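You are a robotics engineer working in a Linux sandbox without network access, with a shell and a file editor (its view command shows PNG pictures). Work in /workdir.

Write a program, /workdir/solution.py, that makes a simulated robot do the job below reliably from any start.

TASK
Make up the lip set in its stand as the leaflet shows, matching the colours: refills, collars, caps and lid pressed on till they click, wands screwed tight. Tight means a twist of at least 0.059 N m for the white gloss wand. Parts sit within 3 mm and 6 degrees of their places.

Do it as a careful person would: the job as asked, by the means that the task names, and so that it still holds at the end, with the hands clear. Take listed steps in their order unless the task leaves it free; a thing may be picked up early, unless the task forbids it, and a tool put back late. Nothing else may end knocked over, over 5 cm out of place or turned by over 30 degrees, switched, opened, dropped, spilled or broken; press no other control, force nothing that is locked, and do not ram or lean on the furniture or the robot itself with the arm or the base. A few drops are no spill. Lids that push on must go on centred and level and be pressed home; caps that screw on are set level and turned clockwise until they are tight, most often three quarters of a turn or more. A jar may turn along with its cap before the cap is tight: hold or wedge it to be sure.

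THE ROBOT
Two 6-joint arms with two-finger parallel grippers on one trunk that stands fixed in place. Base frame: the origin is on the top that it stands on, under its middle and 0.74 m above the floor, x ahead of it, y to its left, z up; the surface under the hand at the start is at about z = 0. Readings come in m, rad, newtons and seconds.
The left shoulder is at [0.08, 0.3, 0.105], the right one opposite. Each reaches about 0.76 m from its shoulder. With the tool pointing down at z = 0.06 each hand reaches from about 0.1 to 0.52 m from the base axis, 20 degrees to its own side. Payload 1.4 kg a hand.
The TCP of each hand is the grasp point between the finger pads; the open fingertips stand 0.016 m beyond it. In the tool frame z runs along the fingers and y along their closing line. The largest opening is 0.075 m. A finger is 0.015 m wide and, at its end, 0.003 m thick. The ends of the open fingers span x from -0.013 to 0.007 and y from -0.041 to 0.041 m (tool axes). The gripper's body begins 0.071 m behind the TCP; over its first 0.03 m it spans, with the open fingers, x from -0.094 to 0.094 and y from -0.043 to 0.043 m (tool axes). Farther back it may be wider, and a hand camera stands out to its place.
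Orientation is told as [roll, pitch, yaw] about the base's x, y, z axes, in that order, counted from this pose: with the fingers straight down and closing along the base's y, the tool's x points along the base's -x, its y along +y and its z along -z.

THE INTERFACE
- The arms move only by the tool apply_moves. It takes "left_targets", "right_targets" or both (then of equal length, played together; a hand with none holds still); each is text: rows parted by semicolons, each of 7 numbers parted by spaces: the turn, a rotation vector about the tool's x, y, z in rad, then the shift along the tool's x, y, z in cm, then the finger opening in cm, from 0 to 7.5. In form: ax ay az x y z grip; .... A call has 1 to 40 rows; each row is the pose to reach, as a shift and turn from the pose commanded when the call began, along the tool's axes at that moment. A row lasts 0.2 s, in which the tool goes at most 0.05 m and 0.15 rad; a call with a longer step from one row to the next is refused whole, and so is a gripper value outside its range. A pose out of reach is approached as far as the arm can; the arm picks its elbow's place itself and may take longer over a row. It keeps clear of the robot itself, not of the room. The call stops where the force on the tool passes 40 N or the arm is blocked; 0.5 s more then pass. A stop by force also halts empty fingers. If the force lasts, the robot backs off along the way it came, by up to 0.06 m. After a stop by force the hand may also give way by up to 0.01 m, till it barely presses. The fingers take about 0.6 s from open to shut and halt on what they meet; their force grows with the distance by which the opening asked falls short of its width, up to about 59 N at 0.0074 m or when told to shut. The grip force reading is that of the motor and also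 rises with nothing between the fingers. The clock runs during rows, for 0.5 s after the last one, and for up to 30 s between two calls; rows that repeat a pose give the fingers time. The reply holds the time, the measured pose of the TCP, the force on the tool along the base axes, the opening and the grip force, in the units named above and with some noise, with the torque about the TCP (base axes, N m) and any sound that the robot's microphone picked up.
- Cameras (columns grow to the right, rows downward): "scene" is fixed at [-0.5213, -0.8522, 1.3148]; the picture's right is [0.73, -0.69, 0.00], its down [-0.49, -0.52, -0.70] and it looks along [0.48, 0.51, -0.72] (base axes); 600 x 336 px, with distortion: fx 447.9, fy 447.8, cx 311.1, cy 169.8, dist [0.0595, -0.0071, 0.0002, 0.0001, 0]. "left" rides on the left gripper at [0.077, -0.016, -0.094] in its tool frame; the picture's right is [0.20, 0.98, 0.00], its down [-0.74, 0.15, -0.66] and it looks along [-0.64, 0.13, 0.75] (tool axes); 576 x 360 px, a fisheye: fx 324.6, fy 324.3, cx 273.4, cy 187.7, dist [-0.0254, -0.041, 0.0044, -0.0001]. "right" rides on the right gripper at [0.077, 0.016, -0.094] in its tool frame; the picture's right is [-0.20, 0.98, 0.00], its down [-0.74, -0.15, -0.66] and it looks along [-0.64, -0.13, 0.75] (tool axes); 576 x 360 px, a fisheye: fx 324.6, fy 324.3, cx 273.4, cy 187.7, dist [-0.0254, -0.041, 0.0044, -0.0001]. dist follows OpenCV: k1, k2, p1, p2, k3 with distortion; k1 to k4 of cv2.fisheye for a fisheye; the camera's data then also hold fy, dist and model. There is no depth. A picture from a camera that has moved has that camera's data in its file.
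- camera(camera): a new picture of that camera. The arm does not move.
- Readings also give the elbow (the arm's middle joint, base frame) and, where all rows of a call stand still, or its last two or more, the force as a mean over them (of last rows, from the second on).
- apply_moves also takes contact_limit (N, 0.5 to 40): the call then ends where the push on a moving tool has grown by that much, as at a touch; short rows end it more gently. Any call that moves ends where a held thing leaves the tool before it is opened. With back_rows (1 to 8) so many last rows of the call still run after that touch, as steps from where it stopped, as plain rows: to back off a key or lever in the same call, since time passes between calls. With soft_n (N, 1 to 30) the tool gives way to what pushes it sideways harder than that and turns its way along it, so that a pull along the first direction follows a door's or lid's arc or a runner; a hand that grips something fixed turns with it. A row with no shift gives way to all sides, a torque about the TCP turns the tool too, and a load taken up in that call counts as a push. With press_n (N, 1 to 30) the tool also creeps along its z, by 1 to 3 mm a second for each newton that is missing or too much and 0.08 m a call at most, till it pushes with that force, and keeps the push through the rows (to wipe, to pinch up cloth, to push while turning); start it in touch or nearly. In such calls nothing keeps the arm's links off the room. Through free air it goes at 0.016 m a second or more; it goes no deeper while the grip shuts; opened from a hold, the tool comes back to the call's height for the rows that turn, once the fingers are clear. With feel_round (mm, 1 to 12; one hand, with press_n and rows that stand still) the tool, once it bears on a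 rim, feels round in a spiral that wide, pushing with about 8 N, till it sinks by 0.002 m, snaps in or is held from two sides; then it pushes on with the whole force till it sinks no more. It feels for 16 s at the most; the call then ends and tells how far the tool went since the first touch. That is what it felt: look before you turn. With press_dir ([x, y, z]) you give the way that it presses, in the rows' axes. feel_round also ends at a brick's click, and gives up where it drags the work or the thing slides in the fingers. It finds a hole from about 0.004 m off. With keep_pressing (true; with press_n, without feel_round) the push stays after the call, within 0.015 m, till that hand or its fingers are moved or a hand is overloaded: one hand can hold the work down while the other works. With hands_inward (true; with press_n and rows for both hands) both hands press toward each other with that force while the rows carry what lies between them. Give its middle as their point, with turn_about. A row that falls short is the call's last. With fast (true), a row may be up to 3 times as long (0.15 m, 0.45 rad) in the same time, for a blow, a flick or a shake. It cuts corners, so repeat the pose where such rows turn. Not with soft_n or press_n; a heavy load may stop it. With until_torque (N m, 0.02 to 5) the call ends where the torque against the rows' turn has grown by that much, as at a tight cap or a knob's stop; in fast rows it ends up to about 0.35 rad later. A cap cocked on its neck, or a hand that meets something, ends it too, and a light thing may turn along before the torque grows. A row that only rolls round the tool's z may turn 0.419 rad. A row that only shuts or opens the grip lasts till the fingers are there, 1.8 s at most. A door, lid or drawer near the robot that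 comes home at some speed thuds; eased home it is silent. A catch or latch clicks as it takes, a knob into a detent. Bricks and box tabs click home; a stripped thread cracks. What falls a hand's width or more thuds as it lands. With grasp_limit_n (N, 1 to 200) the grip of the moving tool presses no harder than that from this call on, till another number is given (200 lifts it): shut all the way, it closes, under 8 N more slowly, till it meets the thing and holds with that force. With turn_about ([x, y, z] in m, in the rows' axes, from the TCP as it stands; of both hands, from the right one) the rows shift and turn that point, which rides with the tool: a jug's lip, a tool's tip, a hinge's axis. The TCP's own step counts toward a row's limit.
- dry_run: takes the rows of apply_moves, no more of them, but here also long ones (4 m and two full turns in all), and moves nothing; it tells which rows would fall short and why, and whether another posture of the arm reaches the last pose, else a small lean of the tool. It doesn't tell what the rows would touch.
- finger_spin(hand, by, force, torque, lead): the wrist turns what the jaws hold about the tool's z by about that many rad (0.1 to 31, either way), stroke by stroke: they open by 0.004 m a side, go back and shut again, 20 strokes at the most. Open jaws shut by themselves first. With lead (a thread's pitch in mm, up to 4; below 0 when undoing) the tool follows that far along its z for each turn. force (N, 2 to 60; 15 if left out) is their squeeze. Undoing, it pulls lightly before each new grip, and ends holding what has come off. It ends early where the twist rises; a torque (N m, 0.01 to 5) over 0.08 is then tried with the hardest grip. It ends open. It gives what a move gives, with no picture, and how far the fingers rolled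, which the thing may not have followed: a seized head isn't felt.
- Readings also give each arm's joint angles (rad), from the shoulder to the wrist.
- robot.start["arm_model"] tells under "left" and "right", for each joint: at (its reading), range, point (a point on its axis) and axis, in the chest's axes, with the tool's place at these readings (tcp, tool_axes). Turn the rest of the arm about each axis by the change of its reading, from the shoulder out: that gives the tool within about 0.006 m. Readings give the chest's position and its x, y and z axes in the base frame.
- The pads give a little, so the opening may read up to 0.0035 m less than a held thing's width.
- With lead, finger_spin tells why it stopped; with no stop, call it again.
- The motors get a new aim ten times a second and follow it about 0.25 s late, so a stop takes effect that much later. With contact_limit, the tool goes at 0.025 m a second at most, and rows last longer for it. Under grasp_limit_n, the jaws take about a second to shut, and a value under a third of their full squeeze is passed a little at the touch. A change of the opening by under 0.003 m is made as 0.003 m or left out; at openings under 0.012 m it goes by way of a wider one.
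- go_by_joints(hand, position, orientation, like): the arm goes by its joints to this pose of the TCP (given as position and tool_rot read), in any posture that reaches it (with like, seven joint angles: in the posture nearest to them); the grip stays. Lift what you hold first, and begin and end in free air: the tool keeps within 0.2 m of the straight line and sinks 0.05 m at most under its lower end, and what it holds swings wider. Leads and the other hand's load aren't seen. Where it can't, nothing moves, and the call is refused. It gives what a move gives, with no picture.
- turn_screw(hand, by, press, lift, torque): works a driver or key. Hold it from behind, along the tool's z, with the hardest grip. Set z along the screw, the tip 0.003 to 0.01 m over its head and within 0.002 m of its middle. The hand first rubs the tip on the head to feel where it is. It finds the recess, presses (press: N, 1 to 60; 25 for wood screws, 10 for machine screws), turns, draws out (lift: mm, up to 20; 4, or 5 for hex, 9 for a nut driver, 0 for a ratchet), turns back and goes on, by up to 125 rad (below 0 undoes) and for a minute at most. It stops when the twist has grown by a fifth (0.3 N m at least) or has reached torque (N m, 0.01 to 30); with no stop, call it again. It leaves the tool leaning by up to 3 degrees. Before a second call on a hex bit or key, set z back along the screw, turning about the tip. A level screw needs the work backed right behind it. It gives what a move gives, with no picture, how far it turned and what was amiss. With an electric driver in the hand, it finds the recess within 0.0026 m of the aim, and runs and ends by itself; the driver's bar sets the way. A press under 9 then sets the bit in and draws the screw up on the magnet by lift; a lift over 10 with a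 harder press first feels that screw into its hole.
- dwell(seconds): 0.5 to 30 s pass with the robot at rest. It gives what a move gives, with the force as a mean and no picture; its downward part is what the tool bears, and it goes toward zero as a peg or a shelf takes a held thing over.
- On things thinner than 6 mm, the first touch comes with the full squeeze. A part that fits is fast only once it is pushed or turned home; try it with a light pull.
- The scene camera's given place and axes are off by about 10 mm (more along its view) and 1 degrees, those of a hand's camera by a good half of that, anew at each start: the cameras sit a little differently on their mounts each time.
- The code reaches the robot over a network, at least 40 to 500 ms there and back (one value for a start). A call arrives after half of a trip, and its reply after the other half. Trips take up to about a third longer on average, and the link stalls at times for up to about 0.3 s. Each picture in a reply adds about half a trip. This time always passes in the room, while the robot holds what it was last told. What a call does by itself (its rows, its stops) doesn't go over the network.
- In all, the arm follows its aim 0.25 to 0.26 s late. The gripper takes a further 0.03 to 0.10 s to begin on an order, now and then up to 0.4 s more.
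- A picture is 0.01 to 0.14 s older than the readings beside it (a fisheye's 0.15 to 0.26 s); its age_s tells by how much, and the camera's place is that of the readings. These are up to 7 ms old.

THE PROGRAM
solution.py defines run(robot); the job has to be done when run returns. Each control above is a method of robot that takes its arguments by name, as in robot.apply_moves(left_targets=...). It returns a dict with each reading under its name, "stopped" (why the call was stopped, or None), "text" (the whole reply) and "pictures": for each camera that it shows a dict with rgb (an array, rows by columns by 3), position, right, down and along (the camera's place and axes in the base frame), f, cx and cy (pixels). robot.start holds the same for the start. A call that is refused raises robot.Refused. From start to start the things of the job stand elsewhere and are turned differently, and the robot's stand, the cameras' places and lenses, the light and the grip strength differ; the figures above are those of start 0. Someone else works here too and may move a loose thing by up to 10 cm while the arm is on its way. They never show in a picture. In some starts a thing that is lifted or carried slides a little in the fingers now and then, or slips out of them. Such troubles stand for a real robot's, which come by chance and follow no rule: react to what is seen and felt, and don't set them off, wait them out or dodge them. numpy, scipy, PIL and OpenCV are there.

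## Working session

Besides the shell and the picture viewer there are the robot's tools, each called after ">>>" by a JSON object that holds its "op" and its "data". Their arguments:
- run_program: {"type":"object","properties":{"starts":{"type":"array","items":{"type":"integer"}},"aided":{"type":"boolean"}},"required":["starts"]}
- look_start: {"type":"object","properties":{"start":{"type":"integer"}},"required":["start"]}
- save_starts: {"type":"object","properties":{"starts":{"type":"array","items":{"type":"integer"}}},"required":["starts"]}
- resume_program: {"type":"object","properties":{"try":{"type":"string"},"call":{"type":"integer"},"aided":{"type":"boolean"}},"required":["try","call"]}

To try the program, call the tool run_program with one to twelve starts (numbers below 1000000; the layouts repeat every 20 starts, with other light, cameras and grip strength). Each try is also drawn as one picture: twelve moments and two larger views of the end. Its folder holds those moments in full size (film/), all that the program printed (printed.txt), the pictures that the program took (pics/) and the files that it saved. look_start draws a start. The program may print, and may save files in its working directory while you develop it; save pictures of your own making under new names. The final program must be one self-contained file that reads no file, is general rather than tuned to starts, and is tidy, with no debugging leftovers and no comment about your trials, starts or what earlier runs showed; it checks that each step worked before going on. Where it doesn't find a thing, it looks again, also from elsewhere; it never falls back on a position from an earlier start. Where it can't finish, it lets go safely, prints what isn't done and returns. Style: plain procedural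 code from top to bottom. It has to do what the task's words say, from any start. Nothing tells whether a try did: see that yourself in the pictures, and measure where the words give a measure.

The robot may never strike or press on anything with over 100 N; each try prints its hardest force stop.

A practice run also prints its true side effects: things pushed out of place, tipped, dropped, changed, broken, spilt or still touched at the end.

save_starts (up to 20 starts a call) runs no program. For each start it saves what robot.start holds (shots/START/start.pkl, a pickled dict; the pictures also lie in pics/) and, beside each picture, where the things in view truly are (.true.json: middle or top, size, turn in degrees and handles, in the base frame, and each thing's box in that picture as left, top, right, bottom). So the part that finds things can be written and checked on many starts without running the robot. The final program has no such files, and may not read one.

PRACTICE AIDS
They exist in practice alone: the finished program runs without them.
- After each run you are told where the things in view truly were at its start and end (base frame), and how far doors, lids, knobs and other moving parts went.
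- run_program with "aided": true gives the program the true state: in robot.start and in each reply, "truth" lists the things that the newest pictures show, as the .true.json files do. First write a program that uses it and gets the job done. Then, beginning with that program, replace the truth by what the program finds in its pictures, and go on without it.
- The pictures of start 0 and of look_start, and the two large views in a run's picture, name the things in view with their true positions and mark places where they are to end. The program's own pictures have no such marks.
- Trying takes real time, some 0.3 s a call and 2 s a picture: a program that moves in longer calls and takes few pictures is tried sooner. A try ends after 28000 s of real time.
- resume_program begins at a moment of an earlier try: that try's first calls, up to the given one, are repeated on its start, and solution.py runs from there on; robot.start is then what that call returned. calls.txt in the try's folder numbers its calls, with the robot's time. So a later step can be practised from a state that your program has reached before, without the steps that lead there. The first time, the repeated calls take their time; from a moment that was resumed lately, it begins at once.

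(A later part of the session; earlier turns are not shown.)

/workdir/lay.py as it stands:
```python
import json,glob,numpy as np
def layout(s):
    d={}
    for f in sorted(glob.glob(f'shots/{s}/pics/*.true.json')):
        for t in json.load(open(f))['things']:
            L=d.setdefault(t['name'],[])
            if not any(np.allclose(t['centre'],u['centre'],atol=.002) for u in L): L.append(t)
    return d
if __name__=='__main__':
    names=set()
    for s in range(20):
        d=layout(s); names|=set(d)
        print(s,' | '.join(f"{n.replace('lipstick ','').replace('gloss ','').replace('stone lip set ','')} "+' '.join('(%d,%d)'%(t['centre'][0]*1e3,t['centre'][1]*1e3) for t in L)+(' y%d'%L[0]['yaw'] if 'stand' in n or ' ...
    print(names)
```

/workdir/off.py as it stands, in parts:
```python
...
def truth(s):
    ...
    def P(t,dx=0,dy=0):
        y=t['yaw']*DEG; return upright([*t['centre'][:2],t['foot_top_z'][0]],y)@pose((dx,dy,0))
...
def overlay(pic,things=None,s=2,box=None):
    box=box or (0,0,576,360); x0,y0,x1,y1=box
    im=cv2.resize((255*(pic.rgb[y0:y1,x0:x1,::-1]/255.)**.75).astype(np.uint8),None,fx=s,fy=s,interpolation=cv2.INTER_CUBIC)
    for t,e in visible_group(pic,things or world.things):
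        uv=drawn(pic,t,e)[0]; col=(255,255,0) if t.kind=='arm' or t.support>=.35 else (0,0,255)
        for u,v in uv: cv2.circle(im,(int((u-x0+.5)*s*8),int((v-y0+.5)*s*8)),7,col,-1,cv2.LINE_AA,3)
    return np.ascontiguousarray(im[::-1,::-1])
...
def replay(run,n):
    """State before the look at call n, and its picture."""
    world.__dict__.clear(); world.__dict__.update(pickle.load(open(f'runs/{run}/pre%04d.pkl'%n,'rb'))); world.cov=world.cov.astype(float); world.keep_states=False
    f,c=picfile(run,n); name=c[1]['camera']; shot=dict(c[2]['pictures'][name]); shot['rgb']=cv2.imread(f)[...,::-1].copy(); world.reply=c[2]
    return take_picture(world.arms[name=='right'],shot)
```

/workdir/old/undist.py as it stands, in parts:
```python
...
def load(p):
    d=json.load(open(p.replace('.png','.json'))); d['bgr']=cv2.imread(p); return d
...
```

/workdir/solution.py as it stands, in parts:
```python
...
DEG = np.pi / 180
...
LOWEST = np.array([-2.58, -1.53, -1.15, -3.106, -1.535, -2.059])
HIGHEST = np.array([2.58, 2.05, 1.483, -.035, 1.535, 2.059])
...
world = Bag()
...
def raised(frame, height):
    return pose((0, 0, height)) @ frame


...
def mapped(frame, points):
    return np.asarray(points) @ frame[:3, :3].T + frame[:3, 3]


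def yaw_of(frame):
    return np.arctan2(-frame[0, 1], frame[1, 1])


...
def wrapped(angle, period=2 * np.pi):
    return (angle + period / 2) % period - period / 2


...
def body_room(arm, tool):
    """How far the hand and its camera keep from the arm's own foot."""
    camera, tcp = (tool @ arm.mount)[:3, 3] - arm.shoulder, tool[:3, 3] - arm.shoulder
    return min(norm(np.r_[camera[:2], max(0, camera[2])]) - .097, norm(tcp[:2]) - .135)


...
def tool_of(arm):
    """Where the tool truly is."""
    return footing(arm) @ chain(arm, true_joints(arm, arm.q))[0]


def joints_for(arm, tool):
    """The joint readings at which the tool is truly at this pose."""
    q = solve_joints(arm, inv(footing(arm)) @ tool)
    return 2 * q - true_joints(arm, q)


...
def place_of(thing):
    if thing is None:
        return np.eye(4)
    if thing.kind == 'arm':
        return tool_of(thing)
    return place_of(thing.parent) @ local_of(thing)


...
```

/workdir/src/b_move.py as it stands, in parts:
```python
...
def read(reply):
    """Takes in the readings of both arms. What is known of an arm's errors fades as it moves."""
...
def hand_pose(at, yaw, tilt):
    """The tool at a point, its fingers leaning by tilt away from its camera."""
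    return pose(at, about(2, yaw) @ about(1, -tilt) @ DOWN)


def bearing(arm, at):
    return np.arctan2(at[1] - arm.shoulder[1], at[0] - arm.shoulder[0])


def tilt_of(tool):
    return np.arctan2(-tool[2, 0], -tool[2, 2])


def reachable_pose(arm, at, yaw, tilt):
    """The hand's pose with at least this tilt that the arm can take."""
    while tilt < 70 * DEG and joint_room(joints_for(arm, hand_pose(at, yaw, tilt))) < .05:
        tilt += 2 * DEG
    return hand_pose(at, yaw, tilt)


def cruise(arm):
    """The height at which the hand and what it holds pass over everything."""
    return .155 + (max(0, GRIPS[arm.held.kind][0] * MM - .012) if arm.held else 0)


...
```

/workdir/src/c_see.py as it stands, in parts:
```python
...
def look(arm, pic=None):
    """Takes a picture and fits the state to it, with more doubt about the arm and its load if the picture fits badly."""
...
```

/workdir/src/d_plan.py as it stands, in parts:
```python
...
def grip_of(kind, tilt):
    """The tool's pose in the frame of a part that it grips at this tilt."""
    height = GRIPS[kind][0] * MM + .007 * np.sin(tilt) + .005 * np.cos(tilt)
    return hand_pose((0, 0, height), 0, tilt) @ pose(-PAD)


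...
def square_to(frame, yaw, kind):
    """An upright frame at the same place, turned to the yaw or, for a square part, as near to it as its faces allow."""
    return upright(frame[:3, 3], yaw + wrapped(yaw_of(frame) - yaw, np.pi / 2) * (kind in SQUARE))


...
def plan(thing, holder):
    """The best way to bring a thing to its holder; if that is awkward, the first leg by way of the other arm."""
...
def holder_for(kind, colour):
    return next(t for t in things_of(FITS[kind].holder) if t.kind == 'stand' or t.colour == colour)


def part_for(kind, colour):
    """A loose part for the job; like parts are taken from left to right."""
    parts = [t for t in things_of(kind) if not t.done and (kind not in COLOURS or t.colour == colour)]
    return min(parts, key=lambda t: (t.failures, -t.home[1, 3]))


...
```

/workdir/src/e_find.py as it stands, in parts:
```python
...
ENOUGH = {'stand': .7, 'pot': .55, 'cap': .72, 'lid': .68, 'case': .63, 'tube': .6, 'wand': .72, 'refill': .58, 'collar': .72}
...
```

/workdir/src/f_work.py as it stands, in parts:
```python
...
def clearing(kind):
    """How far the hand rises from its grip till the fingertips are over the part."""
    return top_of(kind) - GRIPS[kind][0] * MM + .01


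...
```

```bash
cd /workdir; cat > t22.py <<'E'
from off import *
for run,n in (('026_start10',623),('026_start13',616)):
    world.__dict__.update(pickle.load(open(f'runs/{run}/state%04d.pkl'%n,'rb')))
    t=part_for('case','pink'); h=holder_for('case','pink'); m=plan(t,h); arm=m.arm
    print(run,place_of(t)[:3,3],m.tilt/DEG,'askew',wrapped(m.pick_yaw-bearing(arm,place_of(t)[:3,3]))/DEG,'tool',tool_of(arm)[:3,3])
    tool=raised(square_to(place_of(t),m.pick_yaw,t.kind)@grip_of(t.kind,m.tilt),clearing(t.kind)); back=(cruise(arm)-tool[2,3])/-tool[2,2]
    for b in np.linspace(0,back,6):
        at=mapped(tool,(0,0,-b)); T=hand_pose(at,yaw_of(tool),tilt_of(tool)); R=reachable_pose(arm,at,yaw_of(tool),tilt_of(tool))
        print(' ',at*1e3,joints_for(arm,T),'%.3f'%body_room(arm,T),tilt_of(R)/DEG, '| above', joints_for(arm,raised(tool,b)),'%.3f'%body_room(arm,raised(tool,b)))
print(LOWEST,HIGHEST)
E
python t22.py
```

```text
026_start10 [0.22 0.31 0.01] 12.0 askew 89.3128924336051 tool [0.24 0.43 0.19]
  [218.61 299.81  73.75] [ 0.01 -0.44  0.79 -0.31  0.21  1.58] 0.024 11.999999999999998 | above [ 0.01 -0.44  0.79 -0.31  0.21  1.58] 0.024
  [218.68 296.36  90.  ] [-0.01 -0.44  0.73 -0.24  0.21  1.6 ] 0.024 11.999999999999998 | above [ 0.01 -0.45  0.73 -0.24  0.21  1.58] 0.024
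  [218.75 292.91 106.25] [-0.03 -0.44  0.66 -0.17  0.21  1.62] 0.024 11.999999999999998 | above [ 0.01 -0.44  0.66 -0.18  0.21  1.58] 0.024
  [218.81 289.45 122.5 ] [-0.05 -0.44  0.59 -0.11  0.21  1.65] 0.024 11.999999999999998 | above [ 0.01 -0.44  0.59 -0.11  0.21  1.58] 0.024
  [218.88 286.   138.75] [-0.07 -0.42  0.52 -0.04  0.21  1.67] 0.024 70.00000000000004 | above [ 0.01 -0.43  0.52 -0.05  0.21  1.58] 0.024
  [218.95 282.55 155.  ] [-0.09 -0.41  0.45  0.02  0.21  1.69] 0.025 70.00000000000004 | above [ 0.01 -0.42  0.45  0.01  0.21  1.58] 0.024
026_start13 [0.22 0.35 0.01] 12.0 askew 69.75583705297983 tool [0.32 0.04 0.16]
  [223.21 348.64  74.22] [ 0.32 -0.38  0.75 -0.42  0.17  1.21] 0.035 11.999999999999998 | above [ 0.32 -0.38  0.75 -0.42  0.17  1.21] 0.035
  [223.09 345.21  90.38] [ 0.3  -0.39  0.69 -0.35  0.17  1.22] 0.034 11.999999999999998 | above [ 0.32 -0.39  0.69 -0.35  0.17  1.21] 0.035
  [222.97 341.78 106.53] [ 0.28 -0.4   0.63 -0.28  0.17  1.24] 0.033 11.999999999999998 | above [ 0.32 -0.39  0.62 -0.28  0.17  1.21] 0.035
  [222.85 338.34 122.69] [ 0.26 -0.4   0.56 -0.21  0.17  1.26] 0.032 11.999999999999998 | above [ 0.32 -0.39  0.55 -0.22  0.17  1.21] 0.035
  [222.73 334.91 138.84] [ 0.24 -0.39  0.5  -0.14  0.17  1.28] 0.031 11.999999999999998 | above [ 0.32 -0.38  0.48 -0.16  0.17  1.21] 0.035
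  [222.61 331.48 155.  ] [ 0.22 -0.38  0.43 -0.08  0.17  1.3 ] 0.031 70.00000000000004 | above [ 0.31 -0.37  0.41 -0.09  0.17  1.21] 0.035
[-2.58 -1.53 -1.15 -3.11 -1.53 -2.06] [ 2.58  2.05  1.48 -0.04  1.53  2.06]
```

```bash
cd /workdir; cat > t23.py <<'E'
import sys,re,numpy as np,collections
np.set_printoptions(precision=2,suppress=True,linewidth=200)
arr=lambda s:np.array([float(x) for x in re.findall(r'-?\d+\.?\d*(?:e[-+]\d+)?',s)])
att=collections.defaultdict(list); left=collections.defaultdict(list)
for run in sys.argv[1:]:
    L=open(f'runs/{run}/log.txt').read().split('\n'); cur=''; big=[]; tw=[]; sb=[]
    for l in L:
        b=l.split('] ',1)[-1]
        if b.startswith('===='): cur=b.split()[2]; 
        if b.startswith('ENTERED'):
            att[cur].append(int(b.split()[-1]))
            if att[cur][-1]>1: big.append('%s att%d@%s'%(cur,att[cur][-1],l.split()[0][1:]))
        if b.startswith('over'):
            v=arr(b.split('in hand')[1].split(']')[0])
            if abs(v[:3]).max()>70 or abs(v[3:]).max()>4: big.append('%s inhand%s@%s'%(cur,np.round(v).astype(int).tolist(),l.split()[0][1:]))
        if b.startswith('  stroke'): tw.append(arr(b.split(']')[0]).min())
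        if b.startswith('left'):
            left[cur].append(np.r_[arr(b.split(']')[0])[5],float(b.split(']')[1].split()[0])])
            if tw: big.append('n%d %.2f>%.2f'%(len(tw),np.median(tw[:5]),tw[-1])); tw=[]
        if b.startswith('SETBACK'): sb.append(b[8:]+'@'+l.split()[0][1:])
    print(run,L[-2][:14],'; '.join(big),'|',sb[:6])
for k in att: a=np.array(left[k]); print(k,np.bincount(att[k]),'z',np.percentile(a[:,0],[0,10,50,90,100]),'sup',np.percentile(a[:,1],[0,10,50]))
E
python t23.py 026_start{1,2,5,6,7,9,10,13,15,19} 024_start0; cat moved.py; python moved.py 026_start{1,2,5,6,7,9,10,13,15,19} 2>&1 | cut -c1-200 | tail -20
```

```text
026_start1 [1047 1631s] c n8 0.08>0.30; n8 0.08>0.25; n8 0.08>0.26 | []
026_start2 [969 1574s] ch n8 0.08>0.27; n8 0.09>0.24; n8 0.08>0.30 | []
026_start5 [996 1616s] ch n8 0.06>0.21; n8 0.07>0.28; n8 0.07>0.22 | []
026_start6 [1108 1969s] c collar inhand[-3, 112, 0, 0, 0, 1]@186; n8 0.06>0.25; n8 0.09>0.20; n8 0.09>0.21; case att5@642 | []
026_start7 [973 1784s] ch collar inhand[-1, -71, 0, 1, 0, 1]@155; n8 0.06>0.27; n8 0.08>0.25; n8 0.06>0.33 | []
026_start9 [1009 1646s] c n8 0.07>0.29; n8 0.07>0.21; n8 0.08>0.23 | []
026_start10  n8 0.06>0.22; n8 0.07>0.20; n8 0.06>0.24 | ['the left arm cannot reach there@623', 'the left arm cannot reach there@623', 'the left arm cannot reach there@623', 'the left arm cannot reach there@623', 'the left arm cannot reach there@623', 'the left arm cannot reach there@623']
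026_start13  tube att3@70; n8 0.06>0.21; n8 0.05>0.19; n9 0.07>0.23 | ['the left arm cannot reach there@615', 'the left arm cannot reach there@616', 'the left arm cannot reach there@616', 'the left arm cannot reach there@616', 'the left arm cannot reach there@616', 'the left arm cannot reach there@616']
026_start15 [1158 2153s] c tube att2@111; n8 0.09>0.25; n8 0.07>0.23; n8 0.07>0.27; case att5@786 | []
026_start19  n8 0.07>0.19; n8 0.08>0.25; n8 0.09>0.21 | ['the green pot is not where it was@857', 'the green pot is not where it was@870', 'the green pot is not where it was@884', 'not found: green pot@968', 'the green pot is not where it was@981', 'the green pot is not where it was@990']
024_start0 [1059 1843s] c n8 0.08>0.26; n8 0.07>0.22; n9 0.07>0.22; case att3@622 | ['the purple case is stuck on its way@668', 'the green pot is not where it was@688', 'the gold lid did not click@1011']
tube [30  1  1  1] z [0.12 0.44 0.73 1.18 1.84] sup [0.6  0.66 0.79]
collar [32  1] z [-0.51 -0.12  0.35  1.39  2.76] sup [0.5  0.68 0.82]
wand [33] z [-0.89 -0.69 -0.29 -0.02  1.1 ] sup [0.7  0.74 0.87]
case [26  1  0  1  0  2] z [-0.32 -0.06  0.44  0.87  1.1 ] sup [0.52 0.59 0.74]
refill [27] z [-0.08  0.18  0.95  1.73  2.15] sup [0.6  0.67 0.72]
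cap [26] z [-2.41 -1.31 -0.33  0.15  0.69] sup [0.41 0.6  0.79]
pot [4 4] z [-0.12  0.1   0.34  0.93  1.  ] sup [0.6  0.61 0.67]
lid [9] z [-0.9  -0.86 -0.26  0.41  0.56] sup [0.59 0.64 0.73]
import pickle,sys,numpy as np
for run in sys.argv[1:]:
    st,C=pickle.load(open(f'runs/{run}/calls.pkl','rb')); last={}
    for i,(n,k,r) in enumerate(C,1):
        t=r.get('truth'); t=t['things'] if isinstance(t,dict) else t or []
        hands=[np.array(r[a+'_position']) for a in ('left','right') if a+'_position' in r] or hands
        for x in t:
            c=np.array(x['centre']); name=x['name']
            if name.split()[0] in ('gold','white') and 'lid' not in name:
                if c[2]<.04 and all(np.linalg.norm(c-p)>.006 for p in last.setdefault(name,[])): last[name].append(c); (len(last[name])>3 and min(np.linalg.norm(c-h) for h in hands)>.06) and print(run,i,name,c,x['tilt'])
            else:
                if name in last and np.linalg.norm(c-last[name][1])>.004 and max(c[2],last[name][1][2])<.05 and min(np.linalg.norm(c-h) for h in hands)>.06 and last[name][1][2]==c[2]: print(run,last[name][0],'->',i,name,last[name][1],c,x['yaw'],x['tilt'])
                last[name]=(i,c)
```

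```bash
cd /workdir; cat t21a.out t21b.out; awk '/^\[(59[0-9]|6[0-4][0-9]) /' runs/026_start6/log.txt | grep -v ' look \|sink\|checkpoint' | cut -c1-170 | tail -32; echo;  awk '/^\[(7[3-8][0-9]) /' runs/026_start15/log.txt | grep -v ' look \|sink\|checkpoint' | cut -c1-170 | tail -28
```

```text
[590 1044s] over [-8.3  22.97 -1.02 -0.2  -1.15 12.4 ] in hand [  5.42 -16.32   3.19   1.18   0.06  -1.27] sup 0.65 0.98
[595 1052s]   hover [ 80.75 -82.93   5.22   2.18   1.87   6.98] sup 0.67 0.97 ERR [ 3.1  -0.52 -0.16] tilt 6
[596 1056s]    slid [ 54.61 -51.91   6.71  -1.19  -2.2   -0.77] [-0.9, -0.5, 3.0]
[597 1059s]    righted [ 3.47 -3.66  0.93 -0.05 -0.48 -1.31] [-1.0, 0.2, 0.6]
[598 1059s]    seen [ 4.7  -6.08  2.62 -0.27 -0.07 -1.09] 0.63 0.98 ERR [ 2.24 -0.81 -1.09] tilt 1
[605 1069s]   hover [ 79.12 -63.55   0.27   1.38   1.98   3.15] sup 0.68 0.91 ERR [ 2.71 -1.35 -0.96] tilt 5
[606 1073s]    slid [ 61.92 -44.22   1.16  -1.29  -1.27  -1.15] [0.6, 2.0, 2.7]
[607 1076s]    righted [ 7.6  -1.71  0.71 -0.52  0.62 -1.46] [0.8, 0.8, 1.8]
[608 1076s]    seen [  7.6  -17.65   0.13  -0.15   0.67  -1.21] 0.61 0.96 ERR [ 3.15 -1.13 -1.21] tilt 1
[612 1080s]   hover [ 74.79 -74.28   3.88   2.95   1.59   5.19] sup 0.71 0.94 ERR [ 3.04 -0.73 -0.93] tilt 5
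[613 1085s]    slid [ 44.43 -49.25   4.45   0.04  -3.14  -1.65] [0.2, 0.4, 0.2]
[614 1087s]    righted [ 9.3  -9.62  2.13  2.16 -0.57 -3.01] [0.9, 0.5, -0.4]
[615 1087s]    seen [11.15 -9.14 -0.18  2.43 -0.27 -2.9 ] 0.62 0.98 ERR [ 2.86 -1.29 -1.91] tilt 0
[619 1092s]   hover [ 78.83 -75.65   1.81   2.16   2.85   5.16] sup 0.66 0.91 ERR [ 3.29 -0.51 -0.96] tilt 5
[620 1097s]    slid [ 53.38 -49.81   4.74  -1.86  -0.54  -1.42] [1.9, 0.2, 2.9]
[621 1099s]    righted [ 4.99 -5.74 -1.36 -1.19 -0.21 -1.98] [-1.5, -1.7, 1.7]
[622 1099s]    seen [  4.58 -10.76  -0.27  -1.14  -0.19  -1.53] 0.57 0.94 ERR [ 3.27 -0.88 -1.54] tilt 0
[629 1110s]   hover [ 79.86 -72.23   0.07   1.92   0.44   5.5 ] sup 0.68 0.95 ERR [ 3.98 -0.92 -1.63] tilt 5
[630 1114s]    slid [ 51.75 -42.18   1.04  -2.4   -4.36  -1.54] [0.1, 0.5, 2.1]
[631 1116s]    righted [ 5.88 -7.23 -0.9  -1.27 -2.55 -1.65] [1.5, 1.6, 0.6]
[632 1116s]    seen [ 6.04 -6.55  1.03 -2.17 -1.92 -1.67] 0.57 0.98 ERR [ 3.23 -1.59 -1.68] tilt 0
[639 1127s]   hover [ 75.18 -84.39   3.99   3.48   3.54   5.64] sup 0.69 0.94 ERR [ 3.47 -0.8  -1.5 ] tilt 6
[640 1132s]    slid [ 50.7  -59.65   3.13   1.06  -0.83  -1.04] [-0.3, -0.2, 1.1]
[641 1134s]    righted [ 6.92 -3.39 -2.37  2.61  0.16 -4.89] [0.0, -0.7, -1.9]
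[642 1134s]    seen [ 9.34 37.11 -4.43  0.94 -0.32 -6.39] 0.55 0.99 ERR [ 2.33 -1.27 -1.4 ] tilt 1
[642 1134s] ENTERED red case 5
[648 1142s]    eased -1.37 [0.4, -0.4, 1.3]
[649 1142s]   pressed -1.16 0.48 ERR [ 2.34 -1.19 -2.17] tilt 3

[734 1395s] over [ 3.26 19.81  5.85  1.94  3.06 12.16] in hand [-6.78 56.65  5.84 -1.85 -0.05 -0.68] sup 0.59 0.96
[740 1404s]   hover [-74.63 -78.14  -1.57   1.56  -1.34   3.2 ] sup 0.53 0.93 ERR [ 0.82  0.4  -0.93] tilt 8
[741 1409s]    slid [-61.28 -51.79  -0.91  -4.13   1.87  -1.73] [2.0, -2.5, 2.7]
[742 1412s]    righted [ 2.64  0.52 -1.95 -6.41  5.37 -1.2 ] [-2.5, 3.0, -1.0]
[743 1412s]    seen [ 3.68 -0.55  0.19 -6.25  5.58  0.13] 0.53 0.94 ERR [ 0.87 -0.15 -0.87] tilt 2
[751 1426s]   hover [-78.75 -76.74  -3.88   1.26  -0.96   4.29] sup 0.57 0.93 ERR [ 1.66 -0.08 -0.84] tilt 7
[752 1430s]    slid [-64.47 -48.36  -1.71  -4.46   2.41  -1.35] [-1.4, 0.4, 1.5]
[753 1432s]    righted [ 2.17  0.23 -3.93 -6.55  4.31 -0.99] [-3.7, 3.0, -1.4]
[754 1432s]    seen [ 6.34 -1.94 -3.59 -6.58  4.72 -0.09] 0.49 0.95 ERR [ 1.33  0.03 -1.09] tilt 2
[760 1442s]   hover [-77.35 -80.67  -1.2    1.52  -3.42   5.56] sup 0.50 0.92 ERR [ 1.31 -0.56 -0.57] tilt 8
[761 1446s]    slid [-56.71 -57.9    1.49  -3.37   1.39  -1.36] [-1.0, 1.0, 0.2]
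[762 1449s]    righted [ 2.25 -0.42  2.93 -5.66  3.73 -0.8 ] [-2.3, 3.5, -1.8]
[763 1449s]    seen [ 5.45 -4.68  7.06 -4.51  6.26 -0.24] 0.55 0.94 ERR [ 0.62  0.13 -0.24] tilt 2
[767 1454s]   hover [-77.04 -81.16  -1.57   2.42  -1.19   5.15] sup 0.54 0.93 ERR [ 0.64 -0.57 -0.98] tilt 8
[768 1459s]    slid [-62.75 -55.74   0.37  -2.63   2.02  -1.71] [-0.1, -0.4, 1.7]
[769 1461s]    righted [ 0.61  1.14 -0.6  -4.29  4.35 -0.79] [1.4, -0.7, 0.1]
[770 1461s]    seen [ 1.86 -3.66  1.43 -3.09  5.11 -0.27] 0.53 0.93 ERR [ 0.81 -0.21 -0.27] tilt 2
[774 1466s]   hover [-74.94 -79.97  -0.87   0.6   -1.29   4.2 ] sup 0.60 0.92 ERR [ 1.86 -0.34  0.07] tilt 6
[775 1471s]    slid [-57.12 -66.78   1.67  -2.33   2.4   -0.91] [2.0, -1.0, 1.4]
[776 1473s]    righted [ 0.99 -1.51  4.96 -4.21  5.72 -0.31] [-4.0, 4.3, -1.8]
[777 1473s]    seen [  0.27 -22.34   5.9   -2.56   6.95   0.39] 0.62 0.93 ERR [ 1.33 -0.41  0.39] tilt 1
[783 1483s]   hover [-80.37 -75.82   2.86   2.37  -2.66   5.4 ] sup 0.55 0.93 ERR [ 0.41 -0.95  0.28] tilt 5
[784 1487s]    slid [-63.43 -51.34   4.39  -1.63  -0.06  -3.05] [2.9, -3.0, 3.2]
[785 1490s]    righted [-4.23 -9.99 -0.51 -0.22 -0.87 -3.81] [2.4, -2.2, 0.3]
[786 1490s]    seen [ -5.44 -11.65   1.67   0.87   0.66  -3.62] 0.45 0.94 ERR [ 0.62 -0.21  0.38] tilt 1
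[786 1490s] ENTERED pink case 5
```

```bash
cd /workdir; cat > t24.py <<'E'
import sys,re,numpy as np,collections
np.set_printoptions(precision=1,suppress=True,linewidth=200)
arr=lambda s:np.array([float(x) for x in re.findall(r'-?\d+\.?\d*(?:e[-+]\d+)?',s.split('[')[1].split(']')[0])])
good=collections.defaultdict(list)
for run in sys.argv[1:]:
    L=open(f'runs/{run}/log.txt').read().split('\n'); cur=''
    for l in L:
        b=l.split('] ',1)[-1].strip()
        if b.startswith('===='): cur=b.split()[2]; arm=b.split()[5]; k=0
        if cur=='wand': continue
        if b.startswith('hover'): h=arr(b); low=np.array([h[1],-h[0]]); low/=np.linalg.norm(low); P=np.array([low,[-low[1],low[0]]])
        if b.startswith('slid'): s=arr(b)
        if b.startswith('righted'): r=arr(b)
        if b.startswith('seen'):
            e=arr(b); k+=1
            row=np.r_[P@h[3:5],h[5],P@s[3:5],s[5],np.hypot(*s[:2]),P@r[3:5],P@e[3:5],e[5]]
            if e[5]>-3: print(run[4:],l.split()[0][1:],cur,arm,k,'hover',row[:3],'slid',row[3:7],'right',row[7:9],'seen',row[9:])
            else: good[cur].append(row)
for k,v in good.items(): print(k,len(v),np.mean(v,0),np.std(v,0))
E
python t24.py 026_start{1,2,5,6,7,9,10,13,15,19} 024_start{0,1,4,10} 025_start3
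```

```text
start1 991 pot left 1 hover [-2.   0.1  2.6] slid [ 2.1  0.6 -2.4 42. ] right [-0.6  1.3] seen [ 0.4  0.2 -2.5]
start2 913 pot right 1 hover [0.  0.5 3.6] slid [ 5.4  0.1 -0.8 34.5] right [ 2.  -0.2] seen [ 2.4 -1.2  0. ]
start5 943 pot left 1 hover [-1.9  0.4  4.3] slid [ 2.6 -0.3 -2.1 39.7] right [-0.1 -1. ] seen [-0.3 -0.4 -1.6]
start6 598 case right 1 hover [-2.9  0.2  7. ] slid [ 2.4  0.7 -0.8 75.3] right [0.4 0.3] seen [ 0.2 -0.1 -1.1]
start6 608 case right 2 hover [-2.4 -0.2  3.1] slid [ 1.8 -0.2 -1.1 76.1] right [-0.2 -0.8] seen [-0.4 -0.5 -1.2]
start6 615 case right 3 hover [-3.2  1.   5.2] slid [ 2.2  2.2 -1.6 66.3] right [-1.1  1.9] seen [-1.5  1.9 -2.9]
start6 622 case right 4 hover [-3.6 -0.4  5.2] slid [ 1.7 -1.  -1.4 73. ] right [ 1.  -0.7] seen [ 0.9 -0.7 -1.5]
start6 632 case right 5 hover [-1.6  1.1  5.5] slid [ 4.8  1.1 -1.5 66.8] right [2.7 0.8] seen [ 2.9 -0.3 -1.7]
start6 1037 pot right 1 hover [-2.6  0.2  5. ] slid [ 1.1  1.1  0.1 49.2] right [-1.8 -0.3] seen [-1.9  0.8  1.8]
start9 628 case left 1 hover [-1.9  0.1  4. ] slid [ 1.6  1.5 -2.8 85. ] right [-0.   0.2] seen [-0.2  1.1 -1.9]
start10 114 tube right 1 hover [-3.2 -0.3  6.4] slid [ 2.7 -0.4 -1.2 90.1] right [-0.  -1.2] seen [ 0.4 -0.9 -2.1]
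start13 44 tube right 1 hover [-2.   0.3  2.8] slid [ 4.4  1.6 -1.3 81.7] right [8.5 1.9] seen [10.3  1.3 -1.8]
start13 52 tube right 2 hover [-1.9 -0.2  4.8] slid [ 5.4  1.1 -1.2 83.7] right [8.  1.6] seen [ 9.3  1.5 -1.9]
start13 63 tube right 3 hover [-2.4  1.2  4.8] slid [ 2.6  1.3 -1.2 91.8] right [-1.1 -0.3] seen [-0.4 -1.4 -3. ]
start15 93 tube left 1 hover [-1.4  0.5  2.5] slid [ 2.   0.4 -2.5 95.4] right [ 3.4 -0.2] seen [ 4.7 -1.5  0.1]
start15 102 tube left 2 hover [-2.3  0.2  2.6] slid [ 2.6  1.1 -3.8 82.8] right [0.1 0.4] seen [ 0.5 -0.1  0. ]
start15 221 collar right 1 hover [-0.8  2.2  0.6] slid [ -6.8   1.7   1.1 172. ] right [-6.2  0.3] seen [-7.8 -0.   5.4]
start15 743 case left 1 hover [-2.1 -0.1  3.2] slid [ 4.3  1.5 -1.7 80.2] right [8.3 0.5] seen [8.4 0.3 0.1]
start15 754 case left 2 hover [-1.6 -0.2  4.3] slid [ 4.8  1.5 -1.4 80.6] right [7.7 1.7] seen [ 8.   1.4 -0.1]
start15 763 case left 3 hover [-3.5  1.4  5.6] slid [ 3.4  1.3 -1.4 81. ] right [6.7 1.2] seen [ 7.6 -1.4 -0.2]
start15 770 case left 4 hover [-2.6 -0.8  5.2] slid [ 3.3  0.3 -1.7 83.9] right [ 6.1 -0.2] seen [ 5.8 -1.6 -0.3]
start15 777 case left 5 hover [-1.3  0.5  4.2] slid [ 3.3 -0.2 -0.9 87.9] right [ 7.  -1.3] seen [ 6.6 -3.3  0.4]
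start0 595 case left 1 hover [-2.4  0.5  4.8] slid [ 3.  -1.7 -2.4 77.8] right [ 0.7 -1.2] seen [-0.5 -1.6 -2.2]
start0 605 case left 2 hover [-1.5 -0.7  5. ] slid [ 2.5 -1.  -1.9 78.9] right [-0.1 -0.1] seen [-0.2 -1.6 -2.2]
start0 614 case left 3 hover [-2.9  0.6  5.8] slid [ 2.2 -1.7 -2.9 73.7] right [-0.1 -1.4] seen [-0.9 -1.7 -2.7]
start4 604 case left 1 hover [-1.9 -0.4  1.8] slid [ 1.6  1.  -1.6 87.9] right [-0.6  1.8] seen [-0.8  1.5 -2.9]
start10 166 collar right 1 hover [1.  1.1 5.3] slid [ -3.7   0.3   0.3 155. ] right [-0.8 -0.4] seen [-0.7 -0.4 -1.8]Traceback (most recent call last):
  File "/workdir/t24.py", line 6, in <module>
    L=open(f'runs/{run}/log.txt').read().split('\n'); cur=''
      ~~~~^^^^^^^^^^^^^^^^^^^^^^^
FileNotFoundError: [Errno 2] No such file or directory: 'runs/025_start3/log.txt'
```

```bash
cd /workdir; cat > t25.py <<'E'
from off import *
ims=[]; x0,y0,x1,y1=map(int,sys.argv[1:5]); box=(576-x1,360-y1,576-x0,360-y0)
for a in sys.argv[5:]:
    run,n=a.split(':'); n=int(n); pic=replay(run,n); look(pic.arm,pic); im=overlay(pic,s=4,box=box); cv2.putText(im,a,(5,22),0,.7,(0,255,255),2); ims.append(im)
while len(ims)%2: ims.append(0*ims[0])
im=np.vstack([np.hstack(ims[i:i+2]) for i in range(0,len(ims),2)]); k=min(1,1700/im.shape[1]); cv2.imwrite('v/a.png',cv2.resize(im,None,fx=k,fy=k,interpolation=cv2.INTER_AREA))
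E
python t25.py 190 130 410 310 026_start6:590 026_start6:598 026_start6:608 026_start6:642
```

```text
(no output)
```

View /workdir/v/a.png

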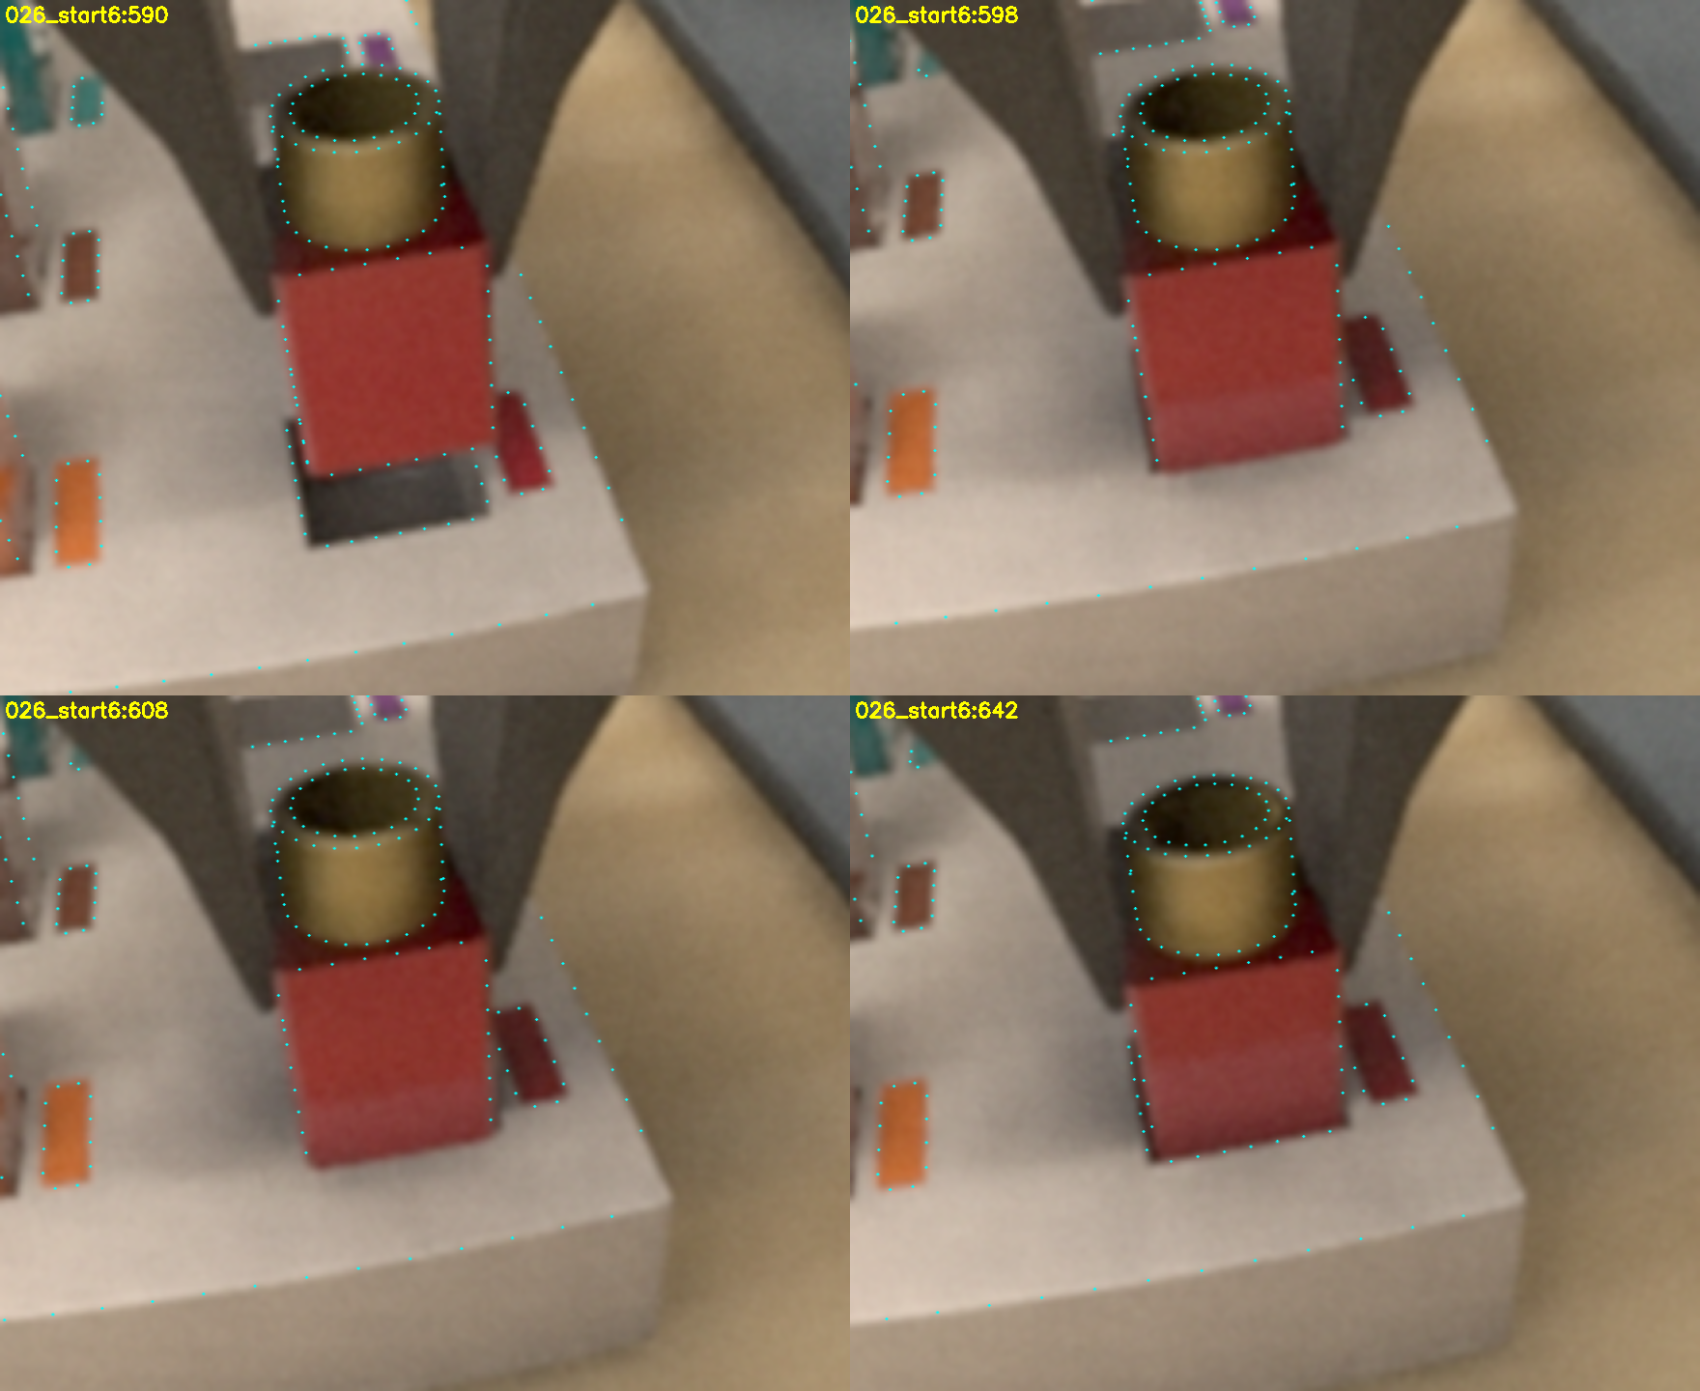

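```bash
cd /workdir; jobs; pgrep -f t21.py; cat t21a.out t21b.out; cat > t26.py <<'E'
from off import *
D=pickle.load(open('det1.pkl','rb'))+pickle.load(open('det2.pkl','rb')); print(len(D),len({d[0] for d in D}))
for kind in list(ENOUGH)[1:]:
    T=np.array([d[3:5] for d in D if d[2]==kind and d[5]<.02]); F=[d for d in D if d[2]==kind and d[5]>=.02]
    ok=T[T[:,1]>=ENOUGH[kind]]
    print(kind,'true',len(T),'pass',len(ok),'score pct',np.percentile(ok[:,0],[1,5,10,25,50]),'sup pct',np.percentile(T[:,1],[5,25,50]),'false',len(F))
    for d in sorted(F,key=lambda d:-d[4])[:7]:
        if d[4]>ENOUGH[kind]-.05:
            back=np.median([P[0,3] for k,c,P in truth(int(d[0].split('start')[1])) if k in('cap','wand')])
            print('    ',d[0],d[1],'score %.2f sup %.2f d %.0f'%(d[3],d[4],d[5]*1e3),d[6]*1e3,'behind %.0f'%((d[6][0]-back)*1e3))
E
python t26.py
```

```text
Traceback (most recent call last):
  File "/workdir/t21.py", line 8, in <module>
    pic=replay(run,n); look(pic.arm,pic); take_stock(pic); base=pickle.dumps({k:v for k,v in world.__dict__.items()}); name=pic.arm.name
                                          ~~~~~~~~~~^^^^^
  File "src/e_find.py", line 241, in take_stock
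    discover(pic)
    ~~~~~~~~^^^^^
  File "src/e_find.py", line 223, in discover
    if admit(pic, thing, [upright(foot, yaw) for yaw in yaws], [.02, .02, .1 * (kind in SQUARE), .002, .002]):
       ~~~~~^^^^^^^^^^^^^^^^^^^^^^^^^^^^^^^^^^^^^^^^^^^^^^^^^^^^^^^^^^^^^^^^^^^^^^^^^^^^^^^^^^^^^^^^^^^^^^^^^
  File "src/e_find.py", line 194, in admit
    sighted(pic, thing)
    ~~~~~~~^^^^^^^^^^^^
  File "src/e_find.py", line 141, in sighted
    thing.tones.append(tone)
    ^^^^^^^^^^^
AttributeError: 'types.SimpleNamespace' object has no attribute 'tones'. Did you mean: 'done'?
Traceback (most recent call last):
  File "/workdir/t21.py", line 8, in <module>
    pic=replay(run,n); look(pic.arm,pic); take_stock(pic); base=pickle.dumps({k:v for k,v in world.__dict__.items()}); name=pic.arm.name
                                          ~~~~~~~~~~^^^^^
  File "src/e_find.py", line 241, in take_stock
    discover(pic)
    ~~~~~~~~^^^^^
  File "src/e_find.py", line 223, in discover
    if admit(pic, thing, [upright(foot, yaw) for yaw in yaws], [.02, .02, .1 * (kind in SQUARE), .002, .002]):
       ~~~~~^^^^^^^^^^^^^^^^^^^^^^^^^^^^^^^^^^^^^^^^^^^^^^^^^^^^^^^^^^^^^^^^^^^^^^^^^^^^^^^^^^^^^^^^^^^^^^^^^
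  File "src/e_find.py", line 194, in admit
    sighted(pic, thing)
    ~~~~~~~^^^^^^^^^^^^
  File "src/e_find.py", line 141, in sighted
    thing.tones.append(tone)
    ^^^^^^^^^^^
AttributeError: 'types.SimpleNamespace' object has no attribute 'tones'. Did you mean: 'done'?
5223 12
pot true 95 pass 59 score pct [0.3  0.35 0.38 0.48 0.54] sup pct [0.18 0.34 0.59] false 140
     026_start15 7 score 0.46 sup 0.70 d 22 [318.09 326.86] behind -141
     026_start14 33 score 0.29 sup 0.59 d 284 [506.68  13.02] behind 97
     026_start14 13 score 0.26 sup 0.58 d 285 [506.63  10.85] behind 97
     026_start13 5 score 0.32 sup 0.56 d 293 [472.5  213.02] behind 111
     026_start19 31 score 0.30 sup 0.54 d 334 [565.02 134.34] behind 166
     026_start1 5 score 0.31 sup 0.53 d 270 [555.77 110.39] behind 104
     026_start1 31 score 0.32 sup 0.53 d 281 [568.39 110.1 ] behind 117
cap true 269 pass 238 score pct [0.44 0.56 0.67 0.74 0.81] sup pct [0.47 0.89 0.93] false 820
     026_start15 5 score 0.88 sup 0.98 d 21 [431.58 269.27] behind -28
     026_start9 5 score 0.84 sup 0.95 d 45 [432.   238.71] behind -27
     026_start9 5 score 0.79 sup 0.95 d 29 [439.37 176.79] behind -20
     026_start9 5 score 0.78 sup 0.94 d 26 [446.23 114.84] behind -13
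     026_start15 7 score 0.91 sup 0.94 d 23 [428.8  202.33] behind -31
     026_start15 16 score 0.82 sup 0.94 d 20 [430.49 136.47] behind -29
     026_start15 7 score 0.89 sup 0.92 d 23 [426.73 139.94] behind -33
lid true 83 pass 77 score pct [0.4  0.6  0.63 0.69 0.78] sup pct [0.64 0.84 0.88] false 685
     026_start15 33 score 0.80 sup 0.91 d 20 [410.4  321.65] behind -49
     026_start15 7 score 0.51 sup 0.90 d 23 [407.09 321.8 ] behind -52
     026_start9 5 score 0.59 sup 0.88 d 46 [400.25 291.84] behind -59
     026_start2 24 score 0.21 sup 0.64 d 643 [ 561.38 -248.45] behind 102
case true 285 pass 249 score pct [0.23 0.34 0.4  0.53 0.67] sup pct [0.43 0.72 0.83] false 337
     026_start15 13 score 0.56 sup 0.95 d 20 [289.44 144.65] behind -170
     026_start15 11 score 0.57 sup 0.89 d 20 [289.85 144.22] behind -170
     026_start15 5 score 0.57 sup 0.84 d 20 [291.04 210.09] behind -168
     026_start15 7 score 0.79 sup 0.84 d 22 [287.03 145.84] behind -172
     026_start15 7 score 0.68 sup 0.82 d 22 [289.46 208.64] behind -170
     026_start15 7 score 0.79 sup 0.77 d 21 [291.86 271.77] behind -168
     026_start9 5 score 0.81 sup 0.77 d 22 [299.68 160.3 ] behind -160
tube true 141 pass 123 score pct [0.34 0.55 0.61 0.71 0.8 ] sup pct [0.37 0.76 0.84] false 127
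     026_start14 22 score 0.21 sup 0.65 d 30 [ 323.11 -431.31] behind -86
     026_start5 22 score 0.19 sup 0.57 d 244 [ 577.35 -193.23] behind 115
wand true 98 pass 76 score pct [0.33 0.36 0.4  0.54 0.64] sup pct [0.32 0.77 0.84] false 1133
     026_start7 27 score 0.32 sup 0.78 d 476 [414.61 100.01] behind -46
     026_start13 11 score 0.56 sup 0.75 d 23 [ 366.51 -116.58] behind 5
     026_start14 22 score 0.26 sup 0.74 d 165 [ 512.99 -207.02] behind 104
     026_start5 22 score 0.25 sup 0.74 d 186 [ 579.34 -195.83] behind 117
     026_start14 16 score 0.20 sup 0.70 d 164 [ 506.65 -203.69] behind 97
refill true 293 pass 280 score pct [0.28 0.44 0.52 0.64 0.74] sup pct [0.6  0.71 0.77] false 36
     026_start9 5 score 0.88 sup 0.80 d 28 [375.86 106.57] behind -84
     026_start15 7 score 0.57 sup 0.78 d 20 [362.71 268.55] behind -97
     026_start15 13 score 0.84 sup 0.77 d 21 [359.56 139.42] behind -100
     026_start15 7 score 0.66 sup 0.72 d 21 [358.14 142.48] behind -101
     026_start9 5 score 0.76 sup 0.72 d 31 [370.34 168.77] behind -89
     026_start15 7 score 0.70 sup 0.70 d 22 [359.67 205.61] behind -100
     026_start15 5 score 0.35 sup 0.68 d 100 [284.9  251.93] behind -175
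collar true 126 pass 122 score pct [0.33 0.37 0.45 0.55 0.63] sup pct [0.74 0.85 0.9 ] false 555
     026_start15 16 score 0.15 sup 0.98 d 24 [ 301.05 -253.06] behind -158
     026_start15 24 score 0.19 sup 0.72 d 260 [ 579.49 -200.02] behind 120
     026_start19 18 score 0.45 sup 0.72 d 284 [ 524.51 -133.86] behind 126
     026_start10 16 score 0.49 sup 0.71 d 287 [ 502.32 -118.02] behind 153
     026_start13 16 score 0.27 sup 0.70 d 300 [498.87 -33.93] behind 137
     026_start10 16 score 0.46 sup 0.69 d 283 [ 503.45 -152.86] behind 154
     026_start17 18 score 0.26 sup 0.69 d 278 [ 524.62 -156.02] behind 121
```

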